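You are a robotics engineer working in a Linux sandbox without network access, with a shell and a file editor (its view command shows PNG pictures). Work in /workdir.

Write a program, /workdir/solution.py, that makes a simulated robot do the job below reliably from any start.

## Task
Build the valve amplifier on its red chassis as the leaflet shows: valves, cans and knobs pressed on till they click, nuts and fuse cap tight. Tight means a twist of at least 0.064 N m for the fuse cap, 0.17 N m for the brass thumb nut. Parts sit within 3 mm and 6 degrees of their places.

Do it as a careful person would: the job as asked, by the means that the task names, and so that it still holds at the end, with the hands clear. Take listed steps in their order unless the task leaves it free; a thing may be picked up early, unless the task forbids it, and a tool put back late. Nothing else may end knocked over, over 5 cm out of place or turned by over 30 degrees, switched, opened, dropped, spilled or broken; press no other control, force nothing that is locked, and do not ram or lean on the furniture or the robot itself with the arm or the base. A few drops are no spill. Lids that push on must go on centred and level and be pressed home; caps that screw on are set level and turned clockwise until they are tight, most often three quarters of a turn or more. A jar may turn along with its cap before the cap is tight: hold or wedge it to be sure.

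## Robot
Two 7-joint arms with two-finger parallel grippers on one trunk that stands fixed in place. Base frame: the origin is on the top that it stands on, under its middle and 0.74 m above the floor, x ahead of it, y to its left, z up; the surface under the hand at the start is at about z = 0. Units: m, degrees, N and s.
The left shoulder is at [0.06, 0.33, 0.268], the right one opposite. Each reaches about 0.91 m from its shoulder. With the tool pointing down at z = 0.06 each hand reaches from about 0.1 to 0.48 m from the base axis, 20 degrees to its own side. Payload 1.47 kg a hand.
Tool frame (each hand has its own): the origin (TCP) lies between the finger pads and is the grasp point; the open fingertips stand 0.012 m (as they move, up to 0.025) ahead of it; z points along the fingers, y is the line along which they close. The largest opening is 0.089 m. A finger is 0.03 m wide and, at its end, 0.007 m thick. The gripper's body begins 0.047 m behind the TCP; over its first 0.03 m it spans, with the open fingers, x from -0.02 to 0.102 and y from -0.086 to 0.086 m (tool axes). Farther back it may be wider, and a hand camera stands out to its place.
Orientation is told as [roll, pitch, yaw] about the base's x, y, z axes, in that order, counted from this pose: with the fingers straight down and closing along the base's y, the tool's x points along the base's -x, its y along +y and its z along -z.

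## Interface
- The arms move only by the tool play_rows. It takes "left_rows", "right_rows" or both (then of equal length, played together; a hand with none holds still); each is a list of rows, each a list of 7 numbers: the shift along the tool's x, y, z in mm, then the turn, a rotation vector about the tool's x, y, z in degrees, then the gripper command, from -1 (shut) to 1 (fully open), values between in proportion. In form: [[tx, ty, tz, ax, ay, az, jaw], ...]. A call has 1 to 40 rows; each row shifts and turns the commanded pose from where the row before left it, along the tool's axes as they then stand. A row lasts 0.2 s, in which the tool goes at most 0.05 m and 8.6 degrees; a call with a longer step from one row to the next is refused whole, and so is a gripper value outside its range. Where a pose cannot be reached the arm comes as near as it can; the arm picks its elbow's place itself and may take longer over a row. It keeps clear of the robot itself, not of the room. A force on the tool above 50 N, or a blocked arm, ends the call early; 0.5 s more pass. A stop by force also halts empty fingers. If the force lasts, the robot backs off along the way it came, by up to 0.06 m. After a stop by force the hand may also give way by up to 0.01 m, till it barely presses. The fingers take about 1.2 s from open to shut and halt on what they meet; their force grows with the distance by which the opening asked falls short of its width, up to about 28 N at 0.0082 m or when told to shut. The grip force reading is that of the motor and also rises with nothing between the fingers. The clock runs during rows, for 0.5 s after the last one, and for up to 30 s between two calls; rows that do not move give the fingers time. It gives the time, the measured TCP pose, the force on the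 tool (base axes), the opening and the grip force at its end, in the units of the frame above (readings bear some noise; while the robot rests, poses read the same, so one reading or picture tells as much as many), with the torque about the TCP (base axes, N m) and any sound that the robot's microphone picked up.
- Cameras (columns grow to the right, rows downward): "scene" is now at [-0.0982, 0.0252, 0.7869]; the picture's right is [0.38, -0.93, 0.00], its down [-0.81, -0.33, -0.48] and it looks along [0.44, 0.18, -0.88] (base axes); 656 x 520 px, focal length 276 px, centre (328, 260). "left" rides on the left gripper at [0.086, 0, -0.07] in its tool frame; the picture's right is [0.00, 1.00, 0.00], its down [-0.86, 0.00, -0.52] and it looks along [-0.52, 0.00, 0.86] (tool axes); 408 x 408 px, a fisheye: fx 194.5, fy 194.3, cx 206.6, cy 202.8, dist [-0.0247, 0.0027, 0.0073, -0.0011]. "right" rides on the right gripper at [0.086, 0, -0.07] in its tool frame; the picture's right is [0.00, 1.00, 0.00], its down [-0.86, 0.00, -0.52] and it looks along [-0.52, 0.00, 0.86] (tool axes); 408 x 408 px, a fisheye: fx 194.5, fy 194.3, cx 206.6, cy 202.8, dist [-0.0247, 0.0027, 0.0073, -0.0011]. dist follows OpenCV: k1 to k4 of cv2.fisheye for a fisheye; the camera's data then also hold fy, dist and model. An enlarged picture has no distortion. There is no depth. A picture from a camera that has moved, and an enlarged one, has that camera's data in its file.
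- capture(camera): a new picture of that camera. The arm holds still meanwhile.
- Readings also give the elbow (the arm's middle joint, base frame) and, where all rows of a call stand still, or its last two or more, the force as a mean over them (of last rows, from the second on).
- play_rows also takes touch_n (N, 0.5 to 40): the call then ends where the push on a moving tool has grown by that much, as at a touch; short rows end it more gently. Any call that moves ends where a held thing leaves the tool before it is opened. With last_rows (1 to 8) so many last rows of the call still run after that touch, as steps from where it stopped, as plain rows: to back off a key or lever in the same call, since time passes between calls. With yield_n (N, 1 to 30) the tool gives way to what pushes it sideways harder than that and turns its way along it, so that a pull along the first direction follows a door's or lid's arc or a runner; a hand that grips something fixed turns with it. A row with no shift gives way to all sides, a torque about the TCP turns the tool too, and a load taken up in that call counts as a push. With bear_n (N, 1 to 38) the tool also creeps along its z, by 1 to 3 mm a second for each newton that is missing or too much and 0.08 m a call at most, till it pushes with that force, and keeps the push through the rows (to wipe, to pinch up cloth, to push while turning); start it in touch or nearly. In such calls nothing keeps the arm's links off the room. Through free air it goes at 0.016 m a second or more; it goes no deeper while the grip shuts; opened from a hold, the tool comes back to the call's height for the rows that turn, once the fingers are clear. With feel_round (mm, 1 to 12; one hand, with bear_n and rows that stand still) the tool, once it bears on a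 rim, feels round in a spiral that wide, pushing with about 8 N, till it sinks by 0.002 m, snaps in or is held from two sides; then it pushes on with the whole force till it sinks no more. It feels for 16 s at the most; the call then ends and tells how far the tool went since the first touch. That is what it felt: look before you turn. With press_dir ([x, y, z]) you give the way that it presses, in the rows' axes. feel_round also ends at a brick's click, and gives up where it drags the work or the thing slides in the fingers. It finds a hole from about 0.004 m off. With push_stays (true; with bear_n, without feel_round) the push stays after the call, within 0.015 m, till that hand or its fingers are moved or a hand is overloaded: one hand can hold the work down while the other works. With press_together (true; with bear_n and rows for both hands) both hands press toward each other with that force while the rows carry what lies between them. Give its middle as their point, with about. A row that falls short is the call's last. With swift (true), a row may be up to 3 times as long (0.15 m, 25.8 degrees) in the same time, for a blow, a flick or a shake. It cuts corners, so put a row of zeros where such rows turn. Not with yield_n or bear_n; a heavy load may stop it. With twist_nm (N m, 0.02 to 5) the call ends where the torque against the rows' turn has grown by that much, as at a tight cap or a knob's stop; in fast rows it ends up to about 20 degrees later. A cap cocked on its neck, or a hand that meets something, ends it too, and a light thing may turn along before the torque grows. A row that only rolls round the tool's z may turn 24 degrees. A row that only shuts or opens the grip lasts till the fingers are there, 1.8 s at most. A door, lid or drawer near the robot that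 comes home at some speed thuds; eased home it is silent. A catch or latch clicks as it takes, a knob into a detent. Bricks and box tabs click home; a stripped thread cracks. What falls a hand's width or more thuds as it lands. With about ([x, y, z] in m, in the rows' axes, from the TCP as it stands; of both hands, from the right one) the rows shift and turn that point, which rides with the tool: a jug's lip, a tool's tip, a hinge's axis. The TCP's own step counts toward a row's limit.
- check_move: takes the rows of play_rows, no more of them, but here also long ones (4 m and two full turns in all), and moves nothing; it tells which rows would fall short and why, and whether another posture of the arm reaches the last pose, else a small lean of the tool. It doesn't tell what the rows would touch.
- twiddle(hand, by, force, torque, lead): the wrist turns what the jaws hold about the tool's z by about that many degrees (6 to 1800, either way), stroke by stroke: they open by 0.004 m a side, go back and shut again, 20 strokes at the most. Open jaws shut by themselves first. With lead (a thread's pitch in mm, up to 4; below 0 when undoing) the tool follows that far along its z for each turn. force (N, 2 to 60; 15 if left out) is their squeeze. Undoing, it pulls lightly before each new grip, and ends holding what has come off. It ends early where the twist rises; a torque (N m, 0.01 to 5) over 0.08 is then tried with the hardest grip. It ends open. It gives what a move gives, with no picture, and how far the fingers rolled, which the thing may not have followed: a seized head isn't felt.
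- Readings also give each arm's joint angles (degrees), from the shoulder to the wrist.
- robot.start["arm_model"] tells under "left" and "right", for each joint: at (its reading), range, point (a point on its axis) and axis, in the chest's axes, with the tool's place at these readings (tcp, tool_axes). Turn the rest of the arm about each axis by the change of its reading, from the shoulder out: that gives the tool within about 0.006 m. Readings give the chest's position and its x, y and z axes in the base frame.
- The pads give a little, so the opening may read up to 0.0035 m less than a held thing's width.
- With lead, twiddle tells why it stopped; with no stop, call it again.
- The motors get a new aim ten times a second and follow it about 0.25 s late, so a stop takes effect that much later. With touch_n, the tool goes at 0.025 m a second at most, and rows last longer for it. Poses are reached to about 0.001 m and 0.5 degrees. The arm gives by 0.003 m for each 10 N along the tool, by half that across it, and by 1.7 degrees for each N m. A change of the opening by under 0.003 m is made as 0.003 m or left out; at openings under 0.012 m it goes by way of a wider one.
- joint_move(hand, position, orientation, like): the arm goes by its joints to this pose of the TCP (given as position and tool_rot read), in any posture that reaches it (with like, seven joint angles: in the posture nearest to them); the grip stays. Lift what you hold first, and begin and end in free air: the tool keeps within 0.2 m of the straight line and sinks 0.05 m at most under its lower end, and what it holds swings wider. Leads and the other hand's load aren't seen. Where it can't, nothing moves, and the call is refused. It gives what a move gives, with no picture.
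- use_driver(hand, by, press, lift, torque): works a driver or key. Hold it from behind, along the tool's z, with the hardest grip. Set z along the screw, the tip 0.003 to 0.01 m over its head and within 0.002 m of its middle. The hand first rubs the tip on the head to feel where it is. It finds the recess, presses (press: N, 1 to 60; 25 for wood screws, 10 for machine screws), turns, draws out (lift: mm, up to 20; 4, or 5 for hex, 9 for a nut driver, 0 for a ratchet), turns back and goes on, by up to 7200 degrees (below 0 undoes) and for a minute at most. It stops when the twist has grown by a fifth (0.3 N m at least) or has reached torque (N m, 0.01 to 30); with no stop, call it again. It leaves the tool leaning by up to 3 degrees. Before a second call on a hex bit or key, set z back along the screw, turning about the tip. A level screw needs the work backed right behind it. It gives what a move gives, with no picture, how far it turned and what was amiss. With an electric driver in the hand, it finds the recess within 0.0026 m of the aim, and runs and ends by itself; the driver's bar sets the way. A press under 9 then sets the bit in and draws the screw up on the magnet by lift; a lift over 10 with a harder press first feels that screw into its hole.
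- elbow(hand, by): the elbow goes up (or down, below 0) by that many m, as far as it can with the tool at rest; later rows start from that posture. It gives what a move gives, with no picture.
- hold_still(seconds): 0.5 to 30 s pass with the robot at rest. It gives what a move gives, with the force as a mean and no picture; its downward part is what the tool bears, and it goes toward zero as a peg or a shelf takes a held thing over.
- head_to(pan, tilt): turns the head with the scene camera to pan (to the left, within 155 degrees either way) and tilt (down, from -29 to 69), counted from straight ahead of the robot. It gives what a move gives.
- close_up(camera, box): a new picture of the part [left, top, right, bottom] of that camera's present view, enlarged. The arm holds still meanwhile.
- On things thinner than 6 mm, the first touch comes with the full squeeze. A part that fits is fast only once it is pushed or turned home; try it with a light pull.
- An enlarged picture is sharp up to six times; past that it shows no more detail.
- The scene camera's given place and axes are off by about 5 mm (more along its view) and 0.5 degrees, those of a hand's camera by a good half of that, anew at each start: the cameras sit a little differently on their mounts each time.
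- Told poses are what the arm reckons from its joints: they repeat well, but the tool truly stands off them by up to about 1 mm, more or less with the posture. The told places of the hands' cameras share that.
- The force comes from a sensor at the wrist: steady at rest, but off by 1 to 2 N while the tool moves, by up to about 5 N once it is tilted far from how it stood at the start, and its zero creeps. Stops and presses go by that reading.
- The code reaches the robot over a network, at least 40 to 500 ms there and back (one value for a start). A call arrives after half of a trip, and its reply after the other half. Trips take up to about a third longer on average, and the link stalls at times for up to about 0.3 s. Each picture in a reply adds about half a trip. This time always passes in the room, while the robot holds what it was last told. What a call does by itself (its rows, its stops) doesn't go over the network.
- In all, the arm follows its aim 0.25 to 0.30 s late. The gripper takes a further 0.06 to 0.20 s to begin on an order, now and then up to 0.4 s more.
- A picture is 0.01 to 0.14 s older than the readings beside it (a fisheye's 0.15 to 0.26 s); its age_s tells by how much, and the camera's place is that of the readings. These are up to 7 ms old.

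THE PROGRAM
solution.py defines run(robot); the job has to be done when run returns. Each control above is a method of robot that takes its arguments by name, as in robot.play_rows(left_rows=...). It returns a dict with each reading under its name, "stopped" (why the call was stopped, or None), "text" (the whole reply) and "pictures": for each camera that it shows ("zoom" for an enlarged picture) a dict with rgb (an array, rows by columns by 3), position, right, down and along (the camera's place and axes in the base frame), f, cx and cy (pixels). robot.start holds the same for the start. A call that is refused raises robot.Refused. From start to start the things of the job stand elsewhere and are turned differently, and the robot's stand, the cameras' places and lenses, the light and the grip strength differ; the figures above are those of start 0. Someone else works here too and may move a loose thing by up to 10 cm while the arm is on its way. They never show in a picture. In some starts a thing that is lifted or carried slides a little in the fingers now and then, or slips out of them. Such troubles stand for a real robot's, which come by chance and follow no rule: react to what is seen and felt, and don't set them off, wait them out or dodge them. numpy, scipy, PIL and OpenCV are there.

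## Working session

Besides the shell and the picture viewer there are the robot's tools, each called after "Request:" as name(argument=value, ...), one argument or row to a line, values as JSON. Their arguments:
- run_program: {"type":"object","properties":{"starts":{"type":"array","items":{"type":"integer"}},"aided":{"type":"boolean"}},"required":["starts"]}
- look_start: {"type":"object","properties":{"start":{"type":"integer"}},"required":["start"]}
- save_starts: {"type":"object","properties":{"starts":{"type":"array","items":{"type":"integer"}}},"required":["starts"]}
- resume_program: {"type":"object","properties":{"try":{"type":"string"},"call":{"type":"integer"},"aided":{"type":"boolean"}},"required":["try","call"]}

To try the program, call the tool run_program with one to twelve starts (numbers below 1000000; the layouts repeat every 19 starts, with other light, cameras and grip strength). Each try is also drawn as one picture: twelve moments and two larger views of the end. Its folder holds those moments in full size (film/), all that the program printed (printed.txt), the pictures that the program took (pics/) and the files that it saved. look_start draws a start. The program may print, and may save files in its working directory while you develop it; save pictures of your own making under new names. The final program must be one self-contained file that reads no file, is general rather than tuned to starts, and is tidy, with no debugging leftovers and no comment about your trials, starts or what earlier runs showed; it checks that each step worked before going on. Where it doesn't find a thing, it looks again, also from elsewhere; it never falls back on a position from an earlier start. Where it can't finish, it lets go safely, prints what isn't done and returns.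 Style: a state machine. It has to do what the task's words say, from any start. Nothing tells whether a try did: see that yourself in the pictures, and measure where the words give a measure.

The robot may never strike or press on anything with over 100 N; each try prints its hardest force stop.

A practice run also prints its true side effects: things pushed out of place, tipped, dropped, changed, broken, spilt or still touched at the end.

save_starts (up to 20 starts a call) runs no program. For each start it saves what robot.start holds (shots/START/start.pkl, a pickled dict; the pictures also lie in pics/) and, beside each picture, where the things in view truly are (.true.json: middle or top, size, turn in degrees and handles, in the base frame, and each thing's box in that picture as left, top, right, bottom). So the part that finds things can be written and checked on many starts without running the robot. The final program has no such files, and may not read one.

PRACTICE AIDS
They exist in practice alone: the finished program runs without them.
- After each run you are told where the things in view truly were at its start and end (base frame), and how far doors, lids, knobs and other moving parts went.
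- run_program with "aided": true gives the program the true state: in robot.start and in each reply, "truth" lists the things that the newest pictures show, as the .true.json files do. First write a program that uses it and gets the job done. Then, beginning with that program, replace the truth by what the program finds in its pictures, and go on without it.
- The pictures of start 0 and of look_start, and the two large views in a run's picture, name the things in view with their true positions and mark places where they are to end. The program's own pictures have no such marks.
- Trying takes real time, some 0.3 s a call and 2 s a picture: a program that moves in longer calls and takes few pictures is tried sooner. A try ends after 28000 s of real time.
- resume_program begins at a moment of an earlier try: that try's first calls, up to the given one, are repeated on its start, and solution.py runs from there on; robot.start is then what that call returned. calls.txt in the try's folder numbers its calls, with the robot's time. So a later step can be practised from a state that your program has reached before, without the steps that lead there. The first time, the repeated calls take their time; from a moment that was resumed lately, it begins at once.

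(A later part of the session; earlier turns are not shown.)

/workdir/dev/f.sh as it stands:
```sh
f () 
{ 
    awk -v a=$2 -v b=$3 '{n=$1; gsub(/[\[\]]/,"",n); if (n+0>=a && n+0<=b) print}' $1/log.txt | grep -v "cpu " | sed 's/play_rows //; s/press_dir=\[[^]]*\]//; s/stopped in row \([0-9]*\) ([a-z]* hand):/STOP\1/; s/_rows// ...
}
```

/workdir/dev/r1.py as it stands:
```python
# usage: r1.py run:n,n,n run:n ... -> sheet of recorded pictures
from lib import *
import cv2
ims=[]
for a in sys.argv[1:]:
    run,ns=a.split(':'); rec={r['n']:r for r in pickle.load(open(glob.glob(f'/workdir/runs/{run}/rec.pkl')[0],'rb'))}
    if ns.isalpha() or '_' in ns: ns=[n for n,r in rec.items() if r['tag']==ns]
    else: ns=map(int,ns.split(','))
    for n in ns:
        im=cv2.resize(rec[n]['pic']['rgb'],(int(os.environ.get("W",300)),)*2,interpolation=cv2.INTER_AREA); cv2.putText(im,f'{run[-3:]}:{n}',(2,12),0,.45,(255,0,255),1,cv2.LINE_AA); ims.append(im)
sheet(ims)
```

```bash
cd /workdir/dev/src; cat 50_motion.py
```

```text
# ---------------------------------------------------------------------------------------------- getting about

NO_POINTS = np.zeros((0, 3))
FAIRWAY = 0.32   # the x at which there is the most room between the robot and the back of the bench
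CEILING = 0.42   # the height above which the hands do not go
TUCK = 25        # the first joint's angle in an arm that is tucked in


def stacked(poses):
    return np.array([p for p, _ in poses]), np.array([R for _, R in poses])


def upward(R):
    """The steepest way up that leads out between the fingers."""
    return unit(UP - R[..., 2:, 1] * R[..., 1])


def lifted(pose, by):
    return pose[0] + by * upward(pose[1]), pose[1]


def drawn_back(pose, by):
    return pose[0] - by * pose[1][:, 2], pose[1]


def swung(pose, pivot, angles):
    """The pose turned clockwise by each of the angles about an upright line."""
    return [(pivot + turn @ (pose[0] - pivot), turn @ pose[1]) for turn in rotation(-np.outer(angles, UP))]


class Mover:
    """Takes the hands from place to place, clear of everything that is known to stand on the bench."""

    def __init__(self, rig, bench):
        self.rig, self.bench = rig, bench
        self.load = {hand: NO_POINTS for hand in OTHER}   # the skin of what each hand holds, in tool axes

    def park_pose(self, hand):
        direction, distance, height = PARK[hand]
        return self.rig.arms[hand].foot + distance * heading(direction) + height * UP, pointing_down(direction)

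    def parked(self, hand):
        return np.linalg.norm(self.rig.pose(hand)[0] - self.park_pose(hand)[0]) < 0.02

    def wound_up(self, hand):
        return abs(self.rig.joints(hand)[2]) > 45

    def parked_joints(self, hand, tucked=False):
        """An arm that is tucked in has its shoulder turned clockwise, so that its housing points away from the work."""
        q = self.rig.arms[hand].solve(*stacked([self.park_pose(hand)]))[0][0]
        if tucked:
            q[0], q[2] = TUCK, q[0] - TUCK
        return q

    def needs_tuck(self, hand, point):
        """Whether the point is so close to the other arm's foot that the hand only gets there with that arm tucked in."""
        return hand == "right" and np.linalg.norm((point - self.rig.arms["left"].foot)[:2]) < 0.21

    def obstacles(self, hand, but=None, point=None):
        """What stands on the bench, and the other arm as it stands while the hand works (at the point)."""
        other, tucked = OTHER[hand], point is not None and self.needs_tuck(hand, point)
        q = self.rig.joints(other) if self.parked(other) and not tucked else self.parked_joints(other, tucked)
        return self.bench.solids(but) + self.rig.arms[other].links(q)

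    def skin(self, hand):
        return np.vstack([hand_points(max(self.rig.jaws[hand], self.rig.opening(hand))), self.load[hand]])

    def sweep(self, hand, start, end):
        """Poses from one to another by way of evenly turning joints, which keeps within the joints' limits;
        but the way neither sags nor bulges toward the back of the bench."""
        arm = self.rig.arms[hand]
        q, ease = arm.solve(*stacked([start, end]))
        if ease[1] < -20:
            return None
        roll = self.rig.joints(hand)[6]
        q[0, 6] = roll + wrap(q[0, 6] - roll)
        for count in range(1, 80):
            share = np.linspace(0, 1, count + 1)
            p, R = arm.forward(q[0] + share[:, None] * (q[1] - q[0]))[:2]
            chord = np.linspace(p[0], p[-1], count + 1)
            p[:, 0], p[:, 2] = np.minimum(p[:, 0], np.maximum(chord[:, 0], FAIRWAY)), np.maximum(p[:, 2], chord[:, 2])
            turns = np.linalg.norm(rotation_vector(R[1:] @ np.swapaxes(R[:-1], 1, 2)), axis=1)
            if np.linalg.norm(np.diff(p, axis=0), axis=1).max() < 0.075 and turns.max() < 20:
                return [*zip(p[1:-1], R[1:-1]), end]
        return None

    def raised(self, hand, pose, points, height):
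        """The pose lifted until all the points are above the height, and drawn in as far as reach demands."""
        p, R = pose
        arm = self.rig.arms[hand]
        lift = max(0.0, height - placed(points, p, R)[:, 2].min())
        options = p + lift * UP + np.linspace(0, lift, 8)[:, None] * unit((arm.foot - p) * [1, 1, 0])
        ease = arm.solve(options, np.tile(R, (8, 1, 1)))[1]
        return options[np.argmax(ease > 0)], R

    def load_room(self, hand, poses):
        """The least room between a hand's load and the arms. The controller does not know of the load."""
        if not len(self.load[hand]):
            return np.inf
        arm, (p, R) = self.rig.arms[hand], stacked(poses)
        others = self.rig.arms[OTHER[hand]].links(self.rig.joints(OTHER[hand]))
        return min(clearance(points, others + arm.links(q)[:2]).min()
                   for points, q in zip(placed(self.load[hand][::3], p, R), arm.solve(p, R)[0]))

    def route(self, hand, goal, detour, beside):
        """A clear way to the goal (up, across and down, as low as the things on the bench allow), or None.
        The way across is drawn toward the fairway by the share of the detour."""
        start, points, solids = self.rig.pose(hand), self.skin(hand), [*self.bench.solids(), *beside]
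        at_ends = room(points, *stacked([start, goal]), solids).min() - 0.002
        for height in (0.07, 0.12, 0.175, 0.22, 0.29):
            high_start, high_goal = high = [self.raised(hand, pose, points, height) for pose in (start, goal)]
            wide_start, wide_goal = ((p + [detour * (FAIRWAY - p[0]), 0, 0], R) for p, R in high)
            across = self.sweep(hand, wide_start, wide_goal)
            if across is None:
                continue
            if detour:
                across = legs(high_start, [wide_start], 0.05) + across + legs(wide_goal, [high_goal], 0.05)
            level = [pose for a, b in itertools.pairwise([high_start, *across]) for pose in line(a, b, 0.02, 7)]
            upright = line(start, high_start, 0.015, 8) + line(high_goal, goal, 0.015, 8)
            if (room(points, *stacked(level), solids).min() >= (0.012 if height < 0.175 else min(0.012, at_ends))
                    and room(points, *stacked(upright), solids).min() >= min(0.003, at_ends)
                    and self.load_room(hand, level + upright) >= min(0, self.load_room(hand, [start]) - 0.002)):
                up = legs(start, [high_start], 0.05) if high_start[0][2] > start[0][2] else []
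                down = [high_goal] + line(high_goal, goal, 0.05, 8) if high_goal[0][2] > goal[0][2] else []
                return up + across + down + [goal]
        return None

    def travel(self, hand, goal, later=(), beside=()):
        """Takes the most direct of the clear ways in which the controller finds nothing amiss. Tells whether there was one."""
        for detour in (0, 0.4, 1):
            path = self.route(hand, goal, detour, beside)
            if path and self.rig.reaches(hand, path + legs(goal, later)):
                stopped = self.rig.follow(hand, path, swift=True)
                p, R = self.rig.pose(hand)
                if stopped or np.linalg.norm(p - goal[0]) > 0.008 or np.abs(R - goal[1]).max() > 0.06:
                    raise Setback(f"the {hand} hand did not get there: {stopped or 'out of reach'}")
                return True
        return False

    def hand_solids(self, hand):
        """Roughly the room that a hand and its load take up."""
        bunches = bunched(placed(self.skin(hand), *self.rig.pose(hand)))
        return [box((bunch.min(0) + bunch.max(0)) / 2, np.ptp(bunch, axis=0)) for bunch in bunches]

    def park(self, hand):
        """Takes a hand to its parking place; from high up by its joints, if there is no other way."""
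        rig, goal = self.rig, self.park_pose(hand)
        if not self.parked(hand) and not self.travel(hand, goal, beside=self.hand_solids(OTHER[hand])):
            rig.move(hand, *self.raised(hand, rig.pose(hand), self.skin(hand), 0.22))
            rig.move_by_joints(hand, goal, self.parked_joints(hand))

    def park_both(self):
        """Parks the hands, an empty one first."""
        for hand in sorted(OTHER, key=lambda hand: len(self.load[hand])):
            self.park(hand)

    def set_posture(self, hand, tucked=False):
        """Puts a parked arm's joints in order; the controller lets the elbow wander as the hand goes about.
        If it finds no way to do that, the raised elbow has to do."""
        rig, q = self.rig, self.parked_joints(hand, tucked)
        sunk = rig.arms[hand].forward(q[None])[2][0, 3, 2] - rig.reading[hand + "_elbow"][2]
        if sunk > 0.03:
            rig.call("elbow", hand=hand, by=float(sunk))
        with suppress(Setback):
            rig.move_by_joints(hand, rig.pose(hand), q)

    def make_room(self, hand, point):
        """Tucks the other arm in, if the hand is to work at a point that calls for it."""
        other = OTHER[hand]
        if self.needs_tuck(hand, point):
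            self.park(other)
            if abs(self.rig.joints(other)[0] - TUCK) > 10:
                self.set_posture(other, True)

    def go(self, hand, goal, later=(), meeting=False):
        """Takes a hand to its goal, if the arm can also go on from there through the later poses.
        The other hand is parked first, unless the two are meeting; so is this one, if its arm is too wound up to go."""
        if not meeting:
            self.park(OTHER[hand])
        for _ in range(2):
            if self.parked(hand) and self.wound_up(hand):
                self.set_posture(hand)
            if self.travel(hand, goal, later, self.hand_solids(OTHER[hand]) if meeting else ()):
                return True
            if self.parked(hand) or not self.wound_up(hand):
                break
            self.park(hand)
        return False

    def feel_way(self, hand, pose):
        """Goes straight to a pose, ready to stop at a touch. Gives the distance by which it fell short, if it did."""
        stopped = self.rig.move(hand, *pose, step=0.003, touch_n=4)
        short = np.linalg.norm(self.rig.pose(hand)[0] - pose[0])
        return short if stopped or short > 0.003 else 0.0

    def back_off(self, hand):
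        """Frees a hand that has no load from what it may grip, and draws it back from the other hand;
        or takes a hand up from whatever it is close to."""
        rig, empty = self.rig, not len(self.load[hand])
        if empty and rig.jaws[hand] == 0:
            rig.grip(hand, min(rig.opening(hand) + 0.008, FULL_OPENING))
        (p, R), points = rig.pose(hand), self.skin(hand)
        if np.linalg.norm(p - rig.pose(OTHER[hand])[0]) < 0.12:
            if empty:
                rig.move(hand, *drawn_back((p, R), 0.08))
        elif (room(points, p[None], R[None], self.bench.solids(), 0.03)[0] < 0.03
              and SHELF.distance(placed(points, p + 0.06 * UP, R)).min() > 0):
            rig.move(hand, *lifted((p, R), 0.06))

    def look_at(self, hand, marks, azimuth, slant, distance, facing=None, strict=4, field=56):
        """Points the hand down where its camera sees the marks from about this side, slant and distance.
        The stricter, the more of those it gives up to have every mark in sight and within the field (degrees)."""
        arm, camera = self.rig.arms[hand], self.rig.cameras[hand]
        facing = bearing(self.rig.pose(hand)[1][:, 0]) if facing is None else facing
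        swing, steep, far, turn = grid(np.arange(-60, 61, 20.0), [2.2, 1, 0.6, 0.2, -1, -2.2], [1, 1.25, 1.6], np.arange(-180, 180, 20.0))
        slants = np.radians(slant * steep)[:, None]
        eyes = marks.mean(0) + distance * far[:, None] * (np.sin(slants) * heading(azimuth + swing) + np.cos(slants) * UP)
        R = pointing_down(facing + turn)
        p = eyes - R @ camera.place
        points, solids, rays = self.skin(hand), self.obstacles(hand), unit((marks - eyes[:, None]) @ R)
        ease = np.where(p[:, 2] < CEILING, arm.solve(p, R)[1], 0)
        behind_hand = cKDTree(unit(points - camera.place)).query(rays)[0] < 0.05
        off_axis = angle_between(rays, camera.axes[:, 2])
        cost = (np.abs(swing) / 50 + 2 * np.abs(1 - steep) + 2 * (far - 1) + np.abs(turn) / 200 + shortfall(ease)
                + (strict * (behind_hand | (off_axis > field)) + (off_axis / 45) ** 3).mean(1))

        def hindrance(rows):
            sight = np.linspace(marks, eyes[rows, None], 40, axis=2)[:, :, 3:]
            blocked = clearance(sight, solids).min(2) < 0
            return strict * blocked.mean(1) + np.where(room(points, p[rows], R[rows], solids, 0.03) > 0.02, 0, np.inf)

        if not any(self.go(hand, (p[i], R[i])) for i, _ in itertools.islice(best_of(cost, p, R, hindrance), 12)):
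            raise Setback("found nowhere to look from")


def room(points, p, R, solids, limit=0.015):
    """For each pose, how much room the bench top and the solids leave round the points (tool axes)."""
    return np.minimum(gaps(points, p, R, solids, limit), (R[:, 2] @ points.T).min(1) + p[:, 2])


def best_of(cost, p, R, extra_cost):
    """Yields (index, total cost) of poses, best first. The extra cost, slow to work out, is only asked for
    where it can matter. A caller who asks for more did not like the last pose, so its likes are put back."""
    total, known = cost.astype(float), np.zeros(len(cost), bool)
    while len(total) and np.isfinite(total.min()):
        best = total.argmin()
        if known[best]:
            yield best, total[best]
            total += 0.7 * ((np.linalg.norm(p - p[best], axis=1) < 0.05) & (np.abs(R - R[best]).max((1, 2)) < 0.3))
            total[best] = np.inf
        else:
            rows = np.argsort(np.where(known, np.inf, total))[:min(60 + known.sum() // 2, 3000)]
            rows = rows[~known[rows] & np.isfinite(total[rows])]
            total[rows] += extra_cost(rows)
            known[rows] = True


def legs(start, poses, step=0.03):
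    """Straight, unhurried legs through the poses, with a halt at the end of each."""
    return [pose for a, b in itertools.pairwise([start, *poses]) for pose in line(a, b, step, 8) + [b]]


def shortfall(ease):
    """The cost of working near the limits of the joints."""
    return np.where(ease < 1, np.inf, np.maximum(0, 1 - ease / 12) ** 2)
```

```bash
cd /workdir/runs; . ../dev/f.sh; grep -n "BOARD\|CHASSIS\|chassis" 041_start102/log.txt | head -12 | cut -c1-250; ls 041_start102/film; cat ../dev/src/00_head.py | sed -n 1,146p
```

```text
8:   [6] CHASSIS 308.4 222.8 4.92 ([0.306, 0.222, 0.077], 5.0) 
18:   [15] CHASSIS 306.2 222.8 4.88 ([0.306, 0.222, 0.077], 5.0) [('left', array([0., 0., 0., 0., 0., 0.])), ('right', array([  1.9,  -0.9, -10.4,  -0.2,  -0.1,  -0. ]))]
43:   [38] CHASSIS 306.1 222.4 4.84 ([0.306, 0.222, 0.077], 5.0) [('left', array([ 0. , -2. ,  1.3, -0.1, -0. ,  0. ])), ('right', array([  2.1,  -1. , -10.5,  -0.2,  -0.1,  -0. ]))]
00_0s.png
01_25s.png
02_57s.png
03_90s.png
04_118s.png
05_151s.png
06_209s.png
07_263s.png
08_329s.png
09_413s.png
10_515s.png
11_619s.png
"""Builds the valve amplifier in the order of its leaflet.

The hand cameras find the chassis and the loose parts. Each part is picked up, passed to the other
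hand if it does not stand upright, felt into its place and pressed or screwed home.
Lengths are in metres, except in the tables marked mm; angles are in degrees.
"""
import itertools
from contextlib import suppress
from dataclasses import dataclass, replace
from enum import Enum, auto
from functools import cache, cached_property, partial, reduce

import cv2
import numpy as np
from scipy.optimize import least_squares
from scipy.spatial import cKDTree
from scipy.spatial.transform import Rotation

MM = 1e-3
UP = np.array([0.0, 0.0, 1.0])
OTHER = {"left": "right", "right": "left"}


class Setback(Exception):
    """A step did not work out, and the state machine has to recover."""


# ---------------------------------------------------------------------------------------------- geometry

def unit(v):
    v = np.asarray(v, float)
    return v / np.maximum(np.linalg.norm(v, axis=-1, keepdims=True), 1e-12)


def rotation(vector):
    return Rotation.from_rotvec(vector, degrees=True).as_matrix()


def rotation_vector(R):
    return Rotation.from_matrix(R).as_rotvec(degrees=True)


def heading(angle):
    angle = np.radians(angle)
    return np.stack([np.cos(angle), np.sin(angle), np.zeros_like(angle)], -1)


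def bearing(v):
    return np.degrees(np.arctan2(v[..., 1], v[..., 0]))


def wrap(angle):
    return (angle + 180) % 360 - 180


def angle_between(a, b):
    return np.degrees(np.arccos(np.clip(np.sum(a * b, -1), -1, 1)))


def frame(z, x=None):
    """Axes with the given z, and with x as near as can be to the given one (by default a level one)."""
    z = unit(z)
    x = np.cross(UP, z) + [1e-6, 0, 0] if x is None else np.asarray(x, float)
    x = unit(x - np.sum(x * z, -1, keepdims=True) * z)
    return np.stack(np.broadcast_arrays(x, np.cross(z, x), z), -1)


def grid(*axes):
    """All combinations of the given values, one column for each."""
    return [a.ravel() for a in np.meshgrid(*axes, indexing="ij")]


@dataclass
class Solid:
    """A box, or a cylinder along its own z."""
    centre: np.ndarray
    axes: np.ndarray
    half: np.ndarray
    round: bool = False

    @property
    def top(self):
        return self.centre[2] + np.abs(self.axes[2]) @ self.half

    def distance(self, points):
        x, y, z = np.abs(np.tensordot(self.axes, points - self.centre, (0, -1)))
        x, y = (-1.0, np.sqrt(x * x + y * y)) if self.round else (x, y)
        over = [x - self.half[0], y - self.half[1], z - self.half[2]]
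        return np.sqrt(sum(np.maximum(each, 0) ** 2 for each in over)) + np.minimum(reduce(np.maximum, over), 0)

    def surface(self, step):
        """Points on its skin, about a step apart."""
        x, y, z = (np.linspace(-h, h, int(2 * h / step) + 2) for h in self.half)
        if self.round:
            angle, z = grid(np.linspace(0, 360, max(8, int(6.3 * self.half[0] / step)), endpoint=False), z)
            local = self.half[0] * heading(angle) + z[:, None] * UP
        else:
            local = np.stack(grid(x, y, z), 1)
            local = local[np.isclose(np.abs(local), self.half).any(1)]
        return local @ self.axes.T + self.centre


def box(centre, size, yaw=0.0):
    return Solid(np.array(centre, float), rotation(yaw * UP), np.array(size) / 2)


def rod(start, end, radius):
    start, end = np.array(start, float), np.array(end, float)
    half = np.array([radius, radius, np.linalg.norm(end - start) / 2])
    return Solid((start + end) / 2, frame(end - start), half, True)


def placed(points, p, R):
    """Points given in tool axes, as they stand at each of the poses."""
    return points @ np.swapaxes(R, -1, -2) + p[..., None, :]


def clearance(points, solids):
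    return np.min([solid.distance(points) for solid in solids], 0)


def bunched(points):
    """The points in equal bunches of near neighbours."""
    bunches = np.resize(points, (1, 1 << len(points).bit_length(), 3))
    while bunches.shape[1] > 64:
        widest = np.ptp(bunches, axis=1).argmax(1)[:, None, None]
        order = np.argsort(np.take_along_axis(bunches, widest, 2), 1)
        bunches = np.take_along_axis(bunches, order, 1).reshape(2 * len(bunches), -1, 3)
    return bunches


def gaps(points, p, R, solids, limit):
    """For each pose, the least distance of the points (tool axes) from the solids, up to the limit."""
    bunches = bunched(points)
    middles = bunches.mean(1)
    radii = np.linalg.norm(bunches - middles[:, None], axis=2).max(1)
    middles, least = placed(middles, p, R), np.full(len(p), limit)
    low, high = middles.min(0, initial=9), middles.max(0, initial=-9)
    for solid in solids:
        reach = np.abs(solid.axes) @ solid.half + limit + radii[:, None]
        some = np.flatnonzero(((low < solid.centre + reach) & (high > solid.centre - reach)).all(1))
        pose, k = np.nonzero((solid.distance(middles[:, some]) - radii[some] < least[:, None]) & (least[:, None] > -0.005))
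        np.minimum.at(least, pose, solid.distance(placed(bunches[some[k]], p[pose], R[pose])).min(1))
    return least
```

```bash
cd /workdir/dev; cat src/10_robot.py
```

```text
# ---------------------------------------------------------------------------------------------- the robot

FULL_OPENING = 0.0887
PAD_WIDTH, PAD_LENGTH = 0.030, 0.037
MAST = rod([0, 0, 0], [-0.03, 0, 0.7], 0.055)
PARK = {"left": (45, 0.45, 0.28), "right": (-20, 0.36, 0.28)}   # bearing and distance from the shoulder, height


def tip_depth(opening):
    """How far the fingertips stand ahead of the TCP; the fingers swing on 55 mm links."""
    return np.sqrt(0.055 ** 2 - (opening / 2 - 0.009) ** 2) - 0.0299


def pointing_down(camera_bearing):
    return frame(-UP, heading(camera_bearing))


def finger_points(opening):
    """The skin of both fingers and their links, in tool axes."""
    inner, tip = opening / 2 / MM, tip_depth(opening) / MM
    pieces = [box([0, inner + 3.5, tip - 18.5], [30, 7, 37]).surface(5),
              box([0, inner + 10, tip - 25], [15, 6, 32]).surface(7),
              box([0, inner + 11, tip - 52], [30, 14, 30]).surface(10)]
    elbow = min(inner + 52, 86)
    for a, b in (((inner + 15, tip - 40), (elbow, tip - 66)), ((elbow, tip - 68), (50, tip - 92))):
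        pieces += [np.linspace([x, *a], [x, *b], 10) for x in (-8, 0, 8)]
    finger = np.vstack(pieces) * MM
    return np.vstack([finger, finger * [1, -1, 1]])


def body_points():
    """The skin of the gripper's body, its camera and the wrist, in tool axes."""
    pieces = []
    for z in np.arange(-46, -151, -8):
        share = (-46 - z) / 104
        ring = heading(np.arange(0, 360, 10.0))
        ring = np.sign(ring) * np.abs(ring) ** (0.5 + 0.4 * share)
        pieces.append(ring * [28 + 9 * share, 51 - 7 * share ** 3, 0] + [4 - 4 * share, 0, z])
    pieces += [pieces[0] * [scale, scale, 1] for scale in (0.35, 0.7)]
    pieces += [rod([0, 0, -165], [0, 0, -285], 52).surface(16),
               box([-45, 0, -101], [26, 36, 38]).surface(9),
               Solid(np.array([89.0, 0, -82]), rotation([0, -31, 0]), np.array([14.0, 14, 12])).surface(8),
               rod([33, 0, -120], [80, 0, -90], 6).surface(9)]
    return np.vstack(pieces) * MM


BODY_POINTS = body_points()


@cache
def hand_points(opening):
    return np.vstack([finger_points(opening), BODY_POINTS])


class Arm:
    """Kinematics of one arm, from the robot's own description of it."""

    def __init__(self, model, chest, chest_axes):
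        chest_axes = np.array(chest_axes)
        self.at = np.array(model["at"])
        self.low, self.high = np.array(model["range"]).T
        self.points = np.array(model["point"]) @ chest_axes + chest
        self.axes = unit(np.array(model["axis"]) @ chest_axes)
        self.tcp = np.array(model["tcp"]) @ chest_axes + chest
        tool = np.array(model["tool_axes"]) @ chest_axes
        self.tool = frame(tool[2], tool[0])
        self.shoulder = self.points[1]
        self.foot = self.shoulder * [1, 1, 0]

    def forward(self, q):
        """For rows of joint angles: the tool's position and axes, and each joint's point and axis."""
        turn, shift = np.tile(np.eye(3), (len(q), 1, 1)), np.zeros((len(q), 3))
        points, axes = [], []
        for j in range(7):
            points.append(turn @ self.points[j] + shift)
            axes.append(turn @ self.axes[j])
            turn = turn @ rotation(self.axes[j] * (q[:, j, None] - self.at[j]))
            shift = points[-1] - turn @ self.points[j]
        return turn @ self.tcp + shift, turn @ self.tool, np.stack(points, 1), np.stack(axes, 1)

    def solve(self, p, R):
        """For rows of poses: the elbow-up joint angles, and their ease (degrees left to the nearest limit)."""
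        wrist = p - 0.27 * R[:, :, 2] - self.shoulder
        span = np.linalg.norm(wrist, axis=1)
        q = np.zeros((len(p), 7))
        q[:, 0] = np.sign(self.axes[0, 2]) * bearing(wrist)
        q[:, 1] = np.interp(span, [0.2, 0.45, 0.68], [-45, 0, 50])
        q[:, 3] = np.interp(span, [0.2, 0.45, 0.68], [160, 110, 35])
        q[:, 5] = 180 - q[:, 3] - q[:, 1]
        roll = np.einsum("ni,nij->nj", R[:, :, 0], self.forward(q)[1])
        q[:, 6] = bearing(roll) * np.sign(self.axes[6] @ self.tool[:, 2])
        free = [0, 1, 3, 4, 5, 6]
        for _ in range(16):
            at, turn, points, axes = self.forward(q)
            miss = np.c_[p - at, 0.2 * np.radians(rotation_vector(R @ np.swapaxes(turn, 1, 2)))]
            J = np.concatenate([np.cross(axes, at[:, None] - points), 0.2 * axes], 2)[:, free]
            step = np.degrees(np.linalg.solve(J @ np.swapaxes(J, 1, 2) + 1e-4 * np.eye(6), J @ miss[..., None]))
            q[:, free] += step[..., 0] / np.maximum(1, np.abs(step).max(1) / 25)
        q[:, 6] = wrap(q[:, 6])
        low = np.maximum(self.low, [-110, -100, -90, 30, -140, 5, -160])
        high = np.minimum(self.high, [110, 100, 90, 180, 140, 170, 160])
        past_mast = MAST.distance(np.linspace(points[:, 3], points[:, 6], 6)).min(0) - 0.05
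        ease = np.minimum(np.minimum(q - low, high - q).min(1), 500 * past_mast)
        return q, np.where(np.linalg.norm(miss, axis=1) < 0.0005, ease, -180)

    def column(self):
        return rod(self.foot, self.shoulder + 0.06 * UP, 0.072)

    def links(self, q):
        """The moving links at these joint angles, with the berth that the controller gives them."""
        tcp, _, points, axes = (a[0] for a in self.forward(np.array([q])))
        housing = rod(self.shoulder, self.shoulder + 0.135 * np.sign(self.axes[0, 2]) * axes[1], 0.066)
        return [housing] + [rod(a, b, 0.07) for a, b in itertools.pairwise([*points[[1, 3, 4, 6]], tcp])]


class Rig:
    """The robot's controls, told in poses of the base frame. All moves start from the measured pose."""

    def __init__(self, robot):
        self.robot = robot
        self.reading = start = robot.start
        self.arms = {hand: Arm(start["arm_model"][hand], start["chest position"], start["chest axes"])
                     for hand in OTHER}
        self.jaws = {hand: self.opening(hand) for hand in OTHER}
        self.clicked = False   # set whenever a click is heard
        self.cameras = {hand: Camera(start["pictures"][hand], *self.pose(hand)) for hand in OTHER}

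    def pose(self, hand):
        turn = Rotation.from_euler("xyz", self.reading[hand + "_tool_rot"], degrees=True).as_matrix()
        return np.array(self.reading[hand + "_position"]), turn * [-1, 1, -1]

    def opening(self, hand):
        return self.reading[hand + "_grip_width"]

    def force(self, hand):
        return np.array(self.reading[hand + "_ft_force"])

    def torque(self, hand):
        return np.array(self.reading[hand + "_wrist_torque"])

    def joints(self, hand):
        return np.array(self.reading[hand + "_joint angles"])

    def call(self, name, **arguments):
        try:
            reply = getattr(self.robot, name)(**arguments)
        except self.robot.Refused as refusal:
            raise Setback(f"{name} was refused: {refusal}") from refusal
        if "left_position" in reply:
            self.reading = reply
            self.clicked |= "snap" in reply["text"]
        return reply

    def row(self, hand, shift=(0, 0, 0), turn=(0, 0, 0)):
        jaw = np.clip(2 * self.jaws[hand] / FULL_OPENING - 1, -1, 1)
        return [float(v) for v in (*np.divide(shift, MM), *turn, jaw)]

    def rows(self, hand, poses):
        return [self.row(hand, (p1 - p0) @ R0, rotation_vector(R0.T @ R1))
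                for (p0, R0), (p1, R1) in itertools.pairwise([self.pose(hand), *poses])]

    def play(self, hand, rows, **options):
        """Plays the rows; tells why they were stopped, if they were."""
        for first in range(0, len(rows), 40):
            if self.call("play_rows", **{hand + "_rows": rows[first:first + 40]}, **options)["stopped"]:
                break
        return self.reading["stopped"]

    def follow(self, hand, poses, **options):
        return self.play(hand, self.rows(hand, poses), **options)

    def reaches(self, hand, poses):
        """Asks the controller whether the hand can go through these poses without meeting the robot."""
        keep = np.unique(np.linspace(len(poses) - 1, 0, min(len(poses), 40)).round().astype(int))
        return "fall short" not in self.call("check_move", **{hand + "_rows": self.rows(hand, [poses[i] for i in keep])})["text"]

    def move_by_joints(self, hand, pose, posture):
        turn = Rotation.from_matrix(pose[1] * [-1, 1, -1]).as_euler("xyz", degrees=True)
        self.call("joint_move", hand=hand, position=pose[0].tolist(), orientation=turn.tolist(), like=posture.tolist())

    def move(self, hand, p, R=None, step=0.03, **options):
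        """Goes in a straight line; tells why it was stopped, if it was."""
        start = self.pose(hand)
        return self.follow(hand, line(start, (p, start[1] if R is None else R), step, 8), **options)

    def shift(self, hand, by, **options):
        return self.move(hand, self.pose(hand)[0] + by, **options)

    def grip(self, hand, opening):
        self.jaws[hand] = opening
        self.play(hand, [self.row(hand)])
        return self.opening(hand)

    def photograph(self, hand, points):
        """An enlarged picture that takes in the points."""
        camera = self.cameras[hand]
        return self.call("close_up", camera=hand, box=camera.box_round(points, *self.pose(hand)))["pictures"]["zoom"]


def line(start, end, step, turn):
    """Poses from one to another in steps of at most the given length and angle."""
    (p0, R0), (p1, R1) = start, end
    vector = rotation_vector(R1 @ R0.T)
    count = int(max(np.linalg.norm(p1 - p0) / step, np.linalg.norm(vector) / turn)) + 1
    return [(p0 + (p1 - p0) * k / count, rotation(vector * k / count) @ R0) for k in range(1, count + 1)]


class Camera:
    """A hand camera: its fisheye lens, its told place on the tool, the error found in that place,
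    and the tones in which it sees the bench top."""

    def __init__(self, picture, p, R):
        self.lens = np.array([[picture["f"], 0, picture["cx"]], [0, picture["fy"], picture["cy"]], [0, 0, 1]])
        self.distortion = np.array(picture["dist"], float)
        self.size = picture["rgb"].shape[0]
        self.place = (picture["position"] - p) @ R
        self.axes = R.T @ picture_axes(picture)
        self.error = np.zeros(6)
        self.wood = np.array([5.05, 0.43, 0.0])

    def box_round(self, points, p, R):
        rays = ((points - p) @ R - self.place) @ self.axes
        rays[:, 2] = np.maximum(rays[:, 2], 0.01)
        pixels = cv2.fisheye.projectPoints(rays[None], np.zeros(3), np.zeros(3), self.lens, self.distortion)[0][0]
        pixels = np.clip(pixels, 0, self.size)
        half = max(np.ptp(pixels, axis=0).max(), self.size / 6) / 2
        middle = np.clip((pixels.min(0) + pixels.max(0)) / 2, half, self.size - half)
        return [float(v) for v in np.clip([*(middle - half), *(middle + half)], 0, self.size)]


def picture_axes(picture):
    return frame(picture["along"], picture["right"])


def true_place(picture, error):
    axes = picture_axes(picture)
    return picture["position"] + axes @ error[:3], axes @ rotation(error[3:])


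def project(picture, error, points):
    eye, axes = true_place(picture, error)
    rays = (points - eye) @ axes
    return picture["f"] * rays[..., :2] / np.maximum(rays[..., 2:], 1e-3) + [picture["cx"] - 0.5, picture["cy"] - 0.5]


def on_level(picture, error, pixel, z):
    """Where the ray through a pixel meets the given height."""
    eye, axes = true_place(picture, error)
    ray = axes @ np.r_[(pixel - [picture["cx"] - 0.5, picture["cy"] - 0.5]) / picture["f"], 1]
    return eye + ray * (z - eye[2]) / ray[2]
```

```bash
cd /workdir/runs; grep -n "^   \[" 041_start100/log.txt | grep -v "cpu " | cut -c1-200 | sed -n 1,200p | awk 'NR>8' | head -90
```

```text
70:   [59] INSPECT valve guard [375.  -71.7  19. ] -> [374.7 -71.   19.3] [-0.01, -1.0, -0.0] s2.06 err[-0.3 -1.  -0.7] tilt 90/0
72:   [59] == PICK guard
78:   [64]  R phi90[-45,-15]x30
80:   [64] == DECIDE guard
85:   [67] INJECT [0.3 0.1 0.1]
86:   [67] == RECOVER guard
91:   [70] == CHOOSE guard
93:   [70] == SEARCH guard
100:   [76] SURVEY [('thumb nut', [79, -127, 7], 2.12), ('thumb nut', [254, -201, 16], 2.05), ('valve guard', [312, 60, 11], 2.0), ('fuse cap', [253, -74, 20], 1.82), ('knob', [221, 503, 20], 1.86), (
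102:   [76] == CHOOSE guard
104:   [76] == INSPECT guard
111:   [82] INSPECT valve guard [311.8  60.1  11.3] -> [312.3  60.5  12.3] [-1.0, 0.02, 0.0] s1.86 err[ 0.3 -1.5  0.3] tilt 90/0
113:   [82] == PICK guard
115:   [82] == CLEAR_WAY guard
116:   [82] SETBACK the fingers cannot get at the valve guard
117:   [82] == RECOVER guard
119:   [82] == CHOOSE guard
121:   [82] == INSPECT guard
128:   [88] INSPECT valve guard [312.3  60.5  12.3] -> [312.3  59.9  11.9] [1.0, -0.02, 0.0] s1.81 err[ 0.3 -2.1 -0.1] tilt 90/0
130:   [88] == PICK guard
132:   [88] == CLEAR_WAY guard
134:   [88] == DRAG guard
141:   [93] == INSPECT guard
148:   [99] INSPECT valve guard [284.3  59.9  11.9] -> [293.5  61.2  11.7] [1.0, -0.01, -0.0] s2.06 err[-1.5 -1.8 -0.3] tilt 90/0
150:   [99] == PICK guard
152:   [99] == CLEAR_WAY guard
154:   [99] == DRAG guard
161:   [104] == INSPECT guard
168:   [110] INSPECT valve guard [265.5  61.2  11.7] -> [294.5  66.5   9.6] [-1.0, 0.0, -0.0] s1.40 err[ 0.5 -1.5 -0.4] tilt 90/23
170:   [110] == INSPECT guard
177:   [116] INSPECT valve guard [294.5  66.5   9.6] -> [293.9  66.3  10.3] [-1.0, 0.01, 0.0] s1.44 err[-0.1 -1.7  0.3] tilt 90/23
179:   [116] == PICK guard
181:   [116] == CLEAR_WAY guard
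183:   [116] == DRAG guard
190:   [121] == INSPECT guard
197:   [127] INSPECT valve guard [265.9  66.3  10.3] -> None
199:   [127] == CHOOSE guard
201:   [127] == SEARCH guard
216:   [141] SURVEY [('thumb nut', [79, -127, 7], 2.12), ('thumb nut', [254, -201, 16], 2.05), ('fuse cap', [253, -74, 20], 1.82), ('knob', [221, 503, 20], 1.86), ('knob', [233, 396, 20], 1.71), ('rec
218:   [141] == CHOOSE guard
220:   [141] == SEARCH guard
227:   [147] SURVEY [('thumb nut', [79, -127, 7], 2.12), ('thumb nut', [254, -201, 16], 2.05), ('fuse cap', [253, -74, 20], 1.82), ('knob', [221, 503, 20], 1.86), ('knob', [233, 396, 20], 1.71), ('rec
229:   [147] == CHOOSE guard
231:   [147] == SEARCH guard
238:   [153] SURVEY [('thumb nut', [79, -127, 7], 2.12), ('thumb nut', [254, -201, 16], 2.05), ('fuse cap', [253, -74, 20], 1.82), ('knob', [221, 503, 20], 1.86), ('knob', [233, 396, 20], 1.71), ('rec
240:   [153] == CHOOSE guard
242:   [153] == SEARCH guard
257:   [167] SURVEY [('thumb nut', [79, -127, 7], 2.12), ('thumb nut', [254, -201, 16], 2.05), ('fuse cap', [253, -74, 20], 1.82), ('knob', [221, 503, 20], 1.86), ('knob', [233, 396, 20], 1.71), ('rec
259:   [167] == CHOOSE guard
261:   [167] == SEARCH guard
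276:   [181] SURVEY [('thumb nut', [79, -127, 7], 2.12), ('thumb nut', [254, -201, 16], 2.05), ('fuse cap', [253, -74, 20], 1.82), ('knob', [221, 503, 20], 1.86), ('knob', [233, 396, 20], 1.71), ('rec
278:   [181] == CHOOSE guard
280:   [181] == SEARCH guard
295:   [195] SURVEY [('thumb nut', [79, -127, 7], 2.12), ('thumb nut', [254, -201, 16], 2.05), ('fuse cap', [253, -74, 20], 1.82), ('knob', [221, 503, 20], 1.86), ('knob', [233, 396, 20], 1.71), ('rec
297:   [195] == CHOOSE guard
299:   [195] == SEARCH guard
315:   [210] SURVEY [('thumb nut', [79, -127, 7], 2.12), ('thumb nut', [254, -201, 16], 2.05), ('fuse cap', [253, -74, 20], 1.82), ('knob', [221, 503, 20], 1.86), ('knob', [233, 396, 20], 1.71), ('rec
317:   [210] == CHOOSE guard
319:   [210] == SEARCH guard
334:   [224] SURVEY [('thumb nut', [79, -127, 7], 2.12), ('thumb nut', [254, -201, 16], 2.05), ('fuse cap', [253, -74, 20], 1.82), ('knob', [221, 503, 20], 1.86), ('knob', [233, 396, 20], 1.71), ('rec
335:   [224] SETBACK no valve guard was found
336:   [224] == RECOVER guard
342:   [228] == CHOOSE guard
344:   [228] == SEARCH guard
351:   [234] SURVEY [('thumb nut', [79, -127, 7], 2.12), ('thumb nut', [254, -201, 16], 2.05), ('fuse cap', [253, -74, 20], 1.82), ('knob', [221, 503, 20], 1.86), ('knob', [233, 396, 20], 1.71), ('rec
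353:   [234] == CHOOSE guard
355:   [234] == SEARCH guard
370:   [248] SURVEY [('thumb nut', [79, -127, 7], 2.12), ('thumb nut', [254, -201, 16], 2.05), ('fuse cap', [253, -74, 20], 1.82), ('knob', [221, 503, 20], 1.86), ('knob', [233, 396, 20], 1.71), ('rec
372:   [248] == CHOOSE guard
374:   [248] == SEARCH guard
381:   [254] SURVEY [('thumb nut', [79, -127, 7], 2.12), ('thumb nut', [254, -201, 16], 2.05), ('fuse cap', [253, -74, 20], 1.82), ('knob', [221, 503, 20], 1.86), ('knob', [233, 396, 20], 1.71), ('rec
383:   [254] == CHOOSE guard
385:   [254] == SEARCH guard
392:   [260] SURVEY [('thumb nut', [79, -127, 7], 2.12), ('thumb nut', [254, -201, 16], 2.05), ('fuse cap', [253, -74, 20], 1.82), ('knob', [221, 503, 20], 1.86), ('knob', [233, 396, 20], 1.71), ('rec
394:   [260] == CHOOSE guard
396:   [260] == SEARCH guard
411:   [274] SURVEY [('thumb nut', [79, -127, 7], 2.12), ('thumb nut', [254, -201, 16], 2.05), ('fuse cap', [253, -74, 20], 1.82), ('knob', [221, 503, 20], 1.86), ('knob', [233, 396, 20], 1.71), ('rec
413:   [274] == CHOOSE guard
415:   [274] == SEARCH guard
430:   [288] SURVEY [('thumb nut', [79, -127, 7], 2.12), ('thumb nut', [254, -201, 16], 2.05), ('fuse cap', [253, -74, 20], 1.82), ('knob', [221, 503, 20], 1.86), ('knob', [233, 396, 20], 1.71), ('rec
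432:   [288] == CHOOSE guard
434:   [288] == SEARCH guard
449:   [302] SURVEY [('thumb nut', [79, -127, 7], 2.12), ('thumb nut', [254, -201, 16], 2.05), ('fuse cap', [253, -74, 20], 1.82), ('knob', [221, 503, 20], 1.86), ('knob', [233, 396, 20], 1.71), ('rec
451:   [302] == CHOOSE guard
453:   [302] == SEARCH guard
468:   [316] SURVEY [('thumb nut', [79, -127, 7], 2.12), ('thumb nut', [254, -201, 16], 2.05), ('fuse cap', [253, -74, 20], 1.82), ('knob', [221, 503, 20], 1.86), ('knob', [233, 396, 20], 1.71), ('rec
470:   [316] == CHOOSE guard
472:   [316] == SEARCH guard
487:   [330] SURVEY [('thumb nut', [79, -127, 7], 2.12), ('thumb nut', [254, -201, 16], 2.05), ('fuse cap', [253, -74, 20], 1.82), ('knob', [221, 503, 20], 1.86), ('knob', [233, 396, 20], 1.71), ('rec
488:   [330] SETBACK no valve guard was found
```

```bash
cd /workdir/dev; cat wrap.py | head -120; cat mk.sh
```

```text
# ---- development wrapper
import pickle as _pk, time as _tm, traceback as _tb, sys as _sys
np.set_printoptions(precision=1,suppress=True,linewidth=250)
CFG={}
class _Stop(BaseException): pass
class _W:
    def __init__(s,robot):
        s._r=robot; s.start=robot.start; s.Refused=robot.Refused; s.n=0; s.f=open('log.txt','w'); s.t=0; s.rec=[]; s.truth=[]; s.tag=''; s.line=''; s.bad=0; s.turned=0
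    def note(s,*a): print(f'   [{s.n}]',*a,file=s.f,flush=True)
    def __getattr__(s,name):
        def f(**kw):
            try: r=getattr(s._r,name)(**kw)
            except s._r.Refused as e: s.note('REFUSED',name,e); raise
            s.n+=1
            hs=[h for h in('left','right') if h+'_rows' in kw or kw.get('hand')==h]
            a={k:(len(v) if k.endswith('rows') and not isinstance(v,int) else np.round(v,2).tolist() if not isinstance(v,(str,bool)) else v) for k,v in kw.items() if k!='box'}
            ex=[l[:330].split('; the commanded')[0] for l in r['text'].split('\n') if not l.startswith(('left_','right_','time','chest','head pan','left joints','right joints'))]
            o=''
            if 'left_position' in r:
                s.t=r['time']
                for h in hs: o+=f" {h[0].upper()} {(np.array(r[h+'_position'])*1000).round(1).tolist()} {r[h+'_tool_rot']} F{r[h+'_ft_force']} T{r[h+'_wrist_torque']} w{r[h+'_grip_width']*1000:.1f}/{r[h+'_grip_force']} q{np.round(r[h+'_joint angles']).astype(int).tolist()}"
            if name=='close_up':
                s.truth=r.get('truth',[]); j=s.job; h=kw['camera']
                s.rec.append(dict(n=s.n,tag=s.tag,hand=h,pic=r['pictures']['zoom'],pose=j.rig.pose(h),opening=j.rig.opening(h),truth=s.truth,error=j.rig.cameras[h].error,wood=j.rig.cameras[h].wood,
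                    hold=j.hold and (j.hold.kind.name,j.hold.centre,j.hold.axis,j.hold.width),part=j.part and (j.part.kind.name,j.part.centre,j.part.axis),step=j.to_do and j.to_do[0].name))
            for w in('leant','out of reach','thud','crack'):
                if w in r['text'] and name!='check_move': s.line+=f' !{w}@{s.n}'
            print(s.n,f'{s.t:.1f}',name,' '.join(f'{k}={v}' for k,v in a.items()),o.replace(', ',','),*(ex if name!='close_up' else []),file=s.f,flush=True)
            if s.t>CFG.get('tmax',1500): raise _Stop()
            return r
        return f
_KEY={'rectifier':'rectifier','power valve':'power','small valve':'small','screening can':'screening can','fuse cap':'fuse cap','knob':'knob','thumb nut':'nut','fuse':'fuse','valve guard':'guard'}
def _true(part):
    T=[t for t in DEV.truth if _KEY[part.kind.name] in t['name'] and 'board' not in t['name'] and (part.kind is not FUSE or t['name']=='fuse')]
    if not T: return ''
    t=min(T,key=lambda t:np.linalg.norm(t['centre']-part.centre)); return f" err{(part.centre-t['centre'])*1e3} tilt {angle_between(part.axis,UP):.0f}/{t['tilt']}"
def _hs(h): return 'end' if abs(h.axis[1])>.5 else f'phi{np.degrees(np.arctan2(h.axis[0],-h.axis[2])):.0f}[{h.pad_span()[0]*1e3:.0f},{h.pad_span()[1]*1e3:.0f}]x{h.centre[0]*1e3:.0f}'
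def _tag(name,after=None):
    f=getattr(Eyes,name)
    def w(self,*a,**k):
        old=DEV.tag; DEV.tag=name
        try: r=f(self,*a,**k)
        finally: DEV.tag=old
        if after: after(self,r,*a)
        return r
    setattr(Eyes,name,w)
def _ch(self,r,*a):
    c=self.bench.chassis; t=[t for t in DEV.truth if 'chassis' in t['name']]
    DEV.note('CHASSIS',f'{c.x*1e3:.1f} {c.y*1e3:.1f} {wrap(c.yaw):.2f}',t and (t[0]['centre'],t[0]['yaw']),[(h,k.error*[1e3,1e3,1e3,1,1,1]) for h,k in self.rig.cameras.items()] if len(a)==2 else '')
_tag('inspect',lambda s,r,p: DEV.note('INSPECT',p.kind.name,p.centre*1e3,'->',r and f'{r.centre*1e3} {np.round(r.axis,2).tolist()} s{r.score:.2f}'+_true(r)))
_tag('check_hold',lambda s,r,h,hold: DEV.note('HOLD',_hs(hold),_true(hold.part(*s.rig.pose(h))),'->',_hs(r),_true(r.part(*s.rig.pose(h)))))
_tag('survey',lambda s,r,*a: DEV.note('SURVEY',[(p.kind.name,np.round(p.centre*1e3).astype(int).tolist(),round(float(p.score),2)) for p in s.bench.loose]))
for _n in('check_chassis','calibrate','find_chassis'): _tag(_n,_ch)
def _state(name):
    f=getattr(Job,name)
    def w(self):
        DEV.job=self; t=_tm.process_time(); n=len(self.to_do); nm=n and self.to_do[0].name; DEV.note('==',name.upper(),self.to_do[0].name if self.to_do else '')
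        try: nxt=f(self)
        except Setback as e:
            DEV.note('SETBACK',e); DEV.line+=f' X{name}@{DEV.n}'; DEV.bad+=1
            if DEV.bad>CFG.get('bad',99): print(e); raise _Stop()
            raise
        o=''
        if name in('pick','pass_over') and self.hold: o=f' {self.hand[0].upper()} {_hs(self.hold)}'; DEV.note(o)
        if name in('put_down','clear_way','search','drag'): DEV.line+=' '+name
        DEV.note(f'cpu {_tm.process_time()-t:.1f}')
        if len(self.to_do)<n:
            if DEV.line: print(f'{nm} t={DEV.t:.0f}{DEV.line}')
            DEV.line=''
        if name=='survey' and 'steps' in CFG:
            k=CFG['steps']; k=k(self) if callable(k) else k; self.to_do=[LEAFLET[i] for i in k]; self.bench.fitted=[LEAFLET[i] for i in CFG.get('virtual',[])]
        return nxt
    setattr(Job,name,w)
for _s in list(State)[:-1]: _state(_s.name.lower())
_wu=Job.winds_up
def _winds(self,hold,angle,twist):
    r=_wu(self,hold,angle,twist); DEV.note('WINDS',r,f'{self.twist(hold)-twist+self.planner.step.twist:.2f} after {DEV.turned:.0f}'); 
    if r: DEV.line+=f' tight{self.twist(hold)-twist+self.planner.step.twist:.2f}@{DEV.turned:.0f}'; DEV.turned=0
    return r
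Job.winds_up=_winds
_sb=Job.swing_back
def _swb(self,*a):
    r=_sb(self,*a); DEV.turned+=r[1]; return r
Job.swing_back=_swb
_ri=Rig.__init__
def _rinit(self,robot):
    if 'start' not in CFG or robot.start.get('time',1)==0: return _ri(self,robot)
    now=robot.start; robot.start=CFG['start']
    for p in robot.start['pictures'].values(): p['rgb']=np.zeros((408,408,3))
    _ri(self,robot); self.reading=now; self.jaws={h:self.opening(h) for h in OTHER}
Rig.__init__=_rinit
_run=run
def run(robot):
    global DEV
    DEV=_W(robot); t0=_tm.time()
    try: _run(DEV)
    except _Stop: print('dev stop')
    except Exception: print(_tb.format_exc()[-900:])
    print(f'end t={DEV.t:.0f} calls={DEV.n} real={_tm.time()-t0:.0f} cpu={_tm.process_time():.0f}',DEV.line)
    if CFG.get('rec',1): _pk.dump(DEV.rec,open('rec.pkl','wb'))
_pr0=Job.press
def _pr1(self,force,rows,**o):
    r=_pr0(self,force,rows,**o)
    if 'twist_nm' not in o and self.hold is not None and self.planner.step: DEV.note('PRESS',self.planner.step.kind.name,force,'round' if 'feel_round' in o else len(rows),f'{self.above_seat()*1e3:.1f}','CLICK'*self.rig.clicked)
    return r
Job.press=_pr1
# usage: mk.sh 'CFG.update(...)'  -> dev build;  mk.sh final -> clean build
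cd /workdir/dev
if [ "$1" = final ]; then cat src/*.py > ../solution.py; else (cat src/*.py wrap.py; echo "$1") > ../solution.py; fi
python -c "import ast;ast.parse(open('/workdir/solution.py').read())" && wc -l ../solution.py
```

```bash
cd /workdir/dev; W=500 python r1.py 041_start100:88,116,127 >/dev/null; . ./f.sh; cd ../runs; f 041_start100 89 121 200 | grep -v "check_move\|close_up\|swift\|==" 
```

```text
91 148.4 right=7 touch_n=4  R [323.0,60.0,39.1] [24.9,0.0,89.7] F[-0.1,-0.5,0.6] T[0.09,-0.02,-0.02] w0.0/22.9 q[37,29,12,112,15,58,129] STOP7 the force on the tool changed by as much as was asked
92 152.0 right=14 bear_n=3   R [282.3,59.3,39.0] [24.9,0.1,90.2] F[-0.1,-0.8,1.5] T[0.04,-0.02,0.01] w0.0/22.7 q[39,25,14,118,17,54,130]
93 153.1 right=2  R [282.4,59.9,88.6] [24.8,0.0,90.1] F[0.2,-0.4,0.4] T[0.04,0.01,-0.02] w0.0/22.9 q[38,19,14,118,17,61,132]
   [99] INSPECT valve guard [284.3  59.9  11.9] -> [293.5  61.2  11.7] [1.0, -0.01, -0.0] s2.06 err[-1.5 -1.8 -0.3] tilt 90/0
102 178.4 right=7 touch_n=4  R [281.7,61.5,38.9] [25.2,-0.2,-90.0] F[0.4,-0.3,0.6] T[0.02,-0.05,0.03] w0.0/22.6 q[41,16,25,136,-62,34,29] STOP6 the force on the tool changed by as much as was asked
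103 181.9 right=14 bear_n=3   R [242.4,61.3,38.9] [25.3,-0.1,-90.0] F[1.9,-0.4,3.2] T[0.02,-0.13,0.01] w0.0/22.3 q[44,14,28,139,-60,36,33]
104 183.1 right=2  R [242.0,60.8,87.9] [25.1,-0.2,-89.9] F[-0.1,-0.2,-0.5] T[0.01,-0.07,0.02] w0.0/21.9 q[42,5,31,140,-47,38,21]
   [110] INSPECT valve guard [265.5  61.2  11.7] -> [294.5  66.5   9.6] [-1.0, 0.0, -0.0] s1.40 err[ 0.5 -1.5 -0.4] tilt 90/23
   [116] INSPECT valve guard [294.5  66.5   9.6] -> [293.9  66.3  10.3] [-1.0, 0.01, 0.0] s1.44 err[-0.1 -1.7  0.3] tilt 90/23
119 212.7 right=7 touch_n=4  R [303.1,65.9,38.9] [24.8,-0.2,89.8] F[0.1,-0.7,3.7] T[-0.01,-0.07,-0.01] w0.0/22.7 q[37,28,15,114,15,56,131]
120 216.2 right=14 bear_n=3   R [262.5,65.7,39.1] [24.8,-0.1,89.8] F[1.6,-0.6,3.7] T[-0.04,-0.09,0.04] w0.0/22.8 q[39,24,16,121,17,52,132]
121 217.5 right=2  R [261.3,65.8,87.8] [24.8,-0.2,89.8] F[-0.3,-0.2,0.1] T[0.03,-0.04,0.0] w0.0/22.7 q[38,18,17,120,18,59,134]
```

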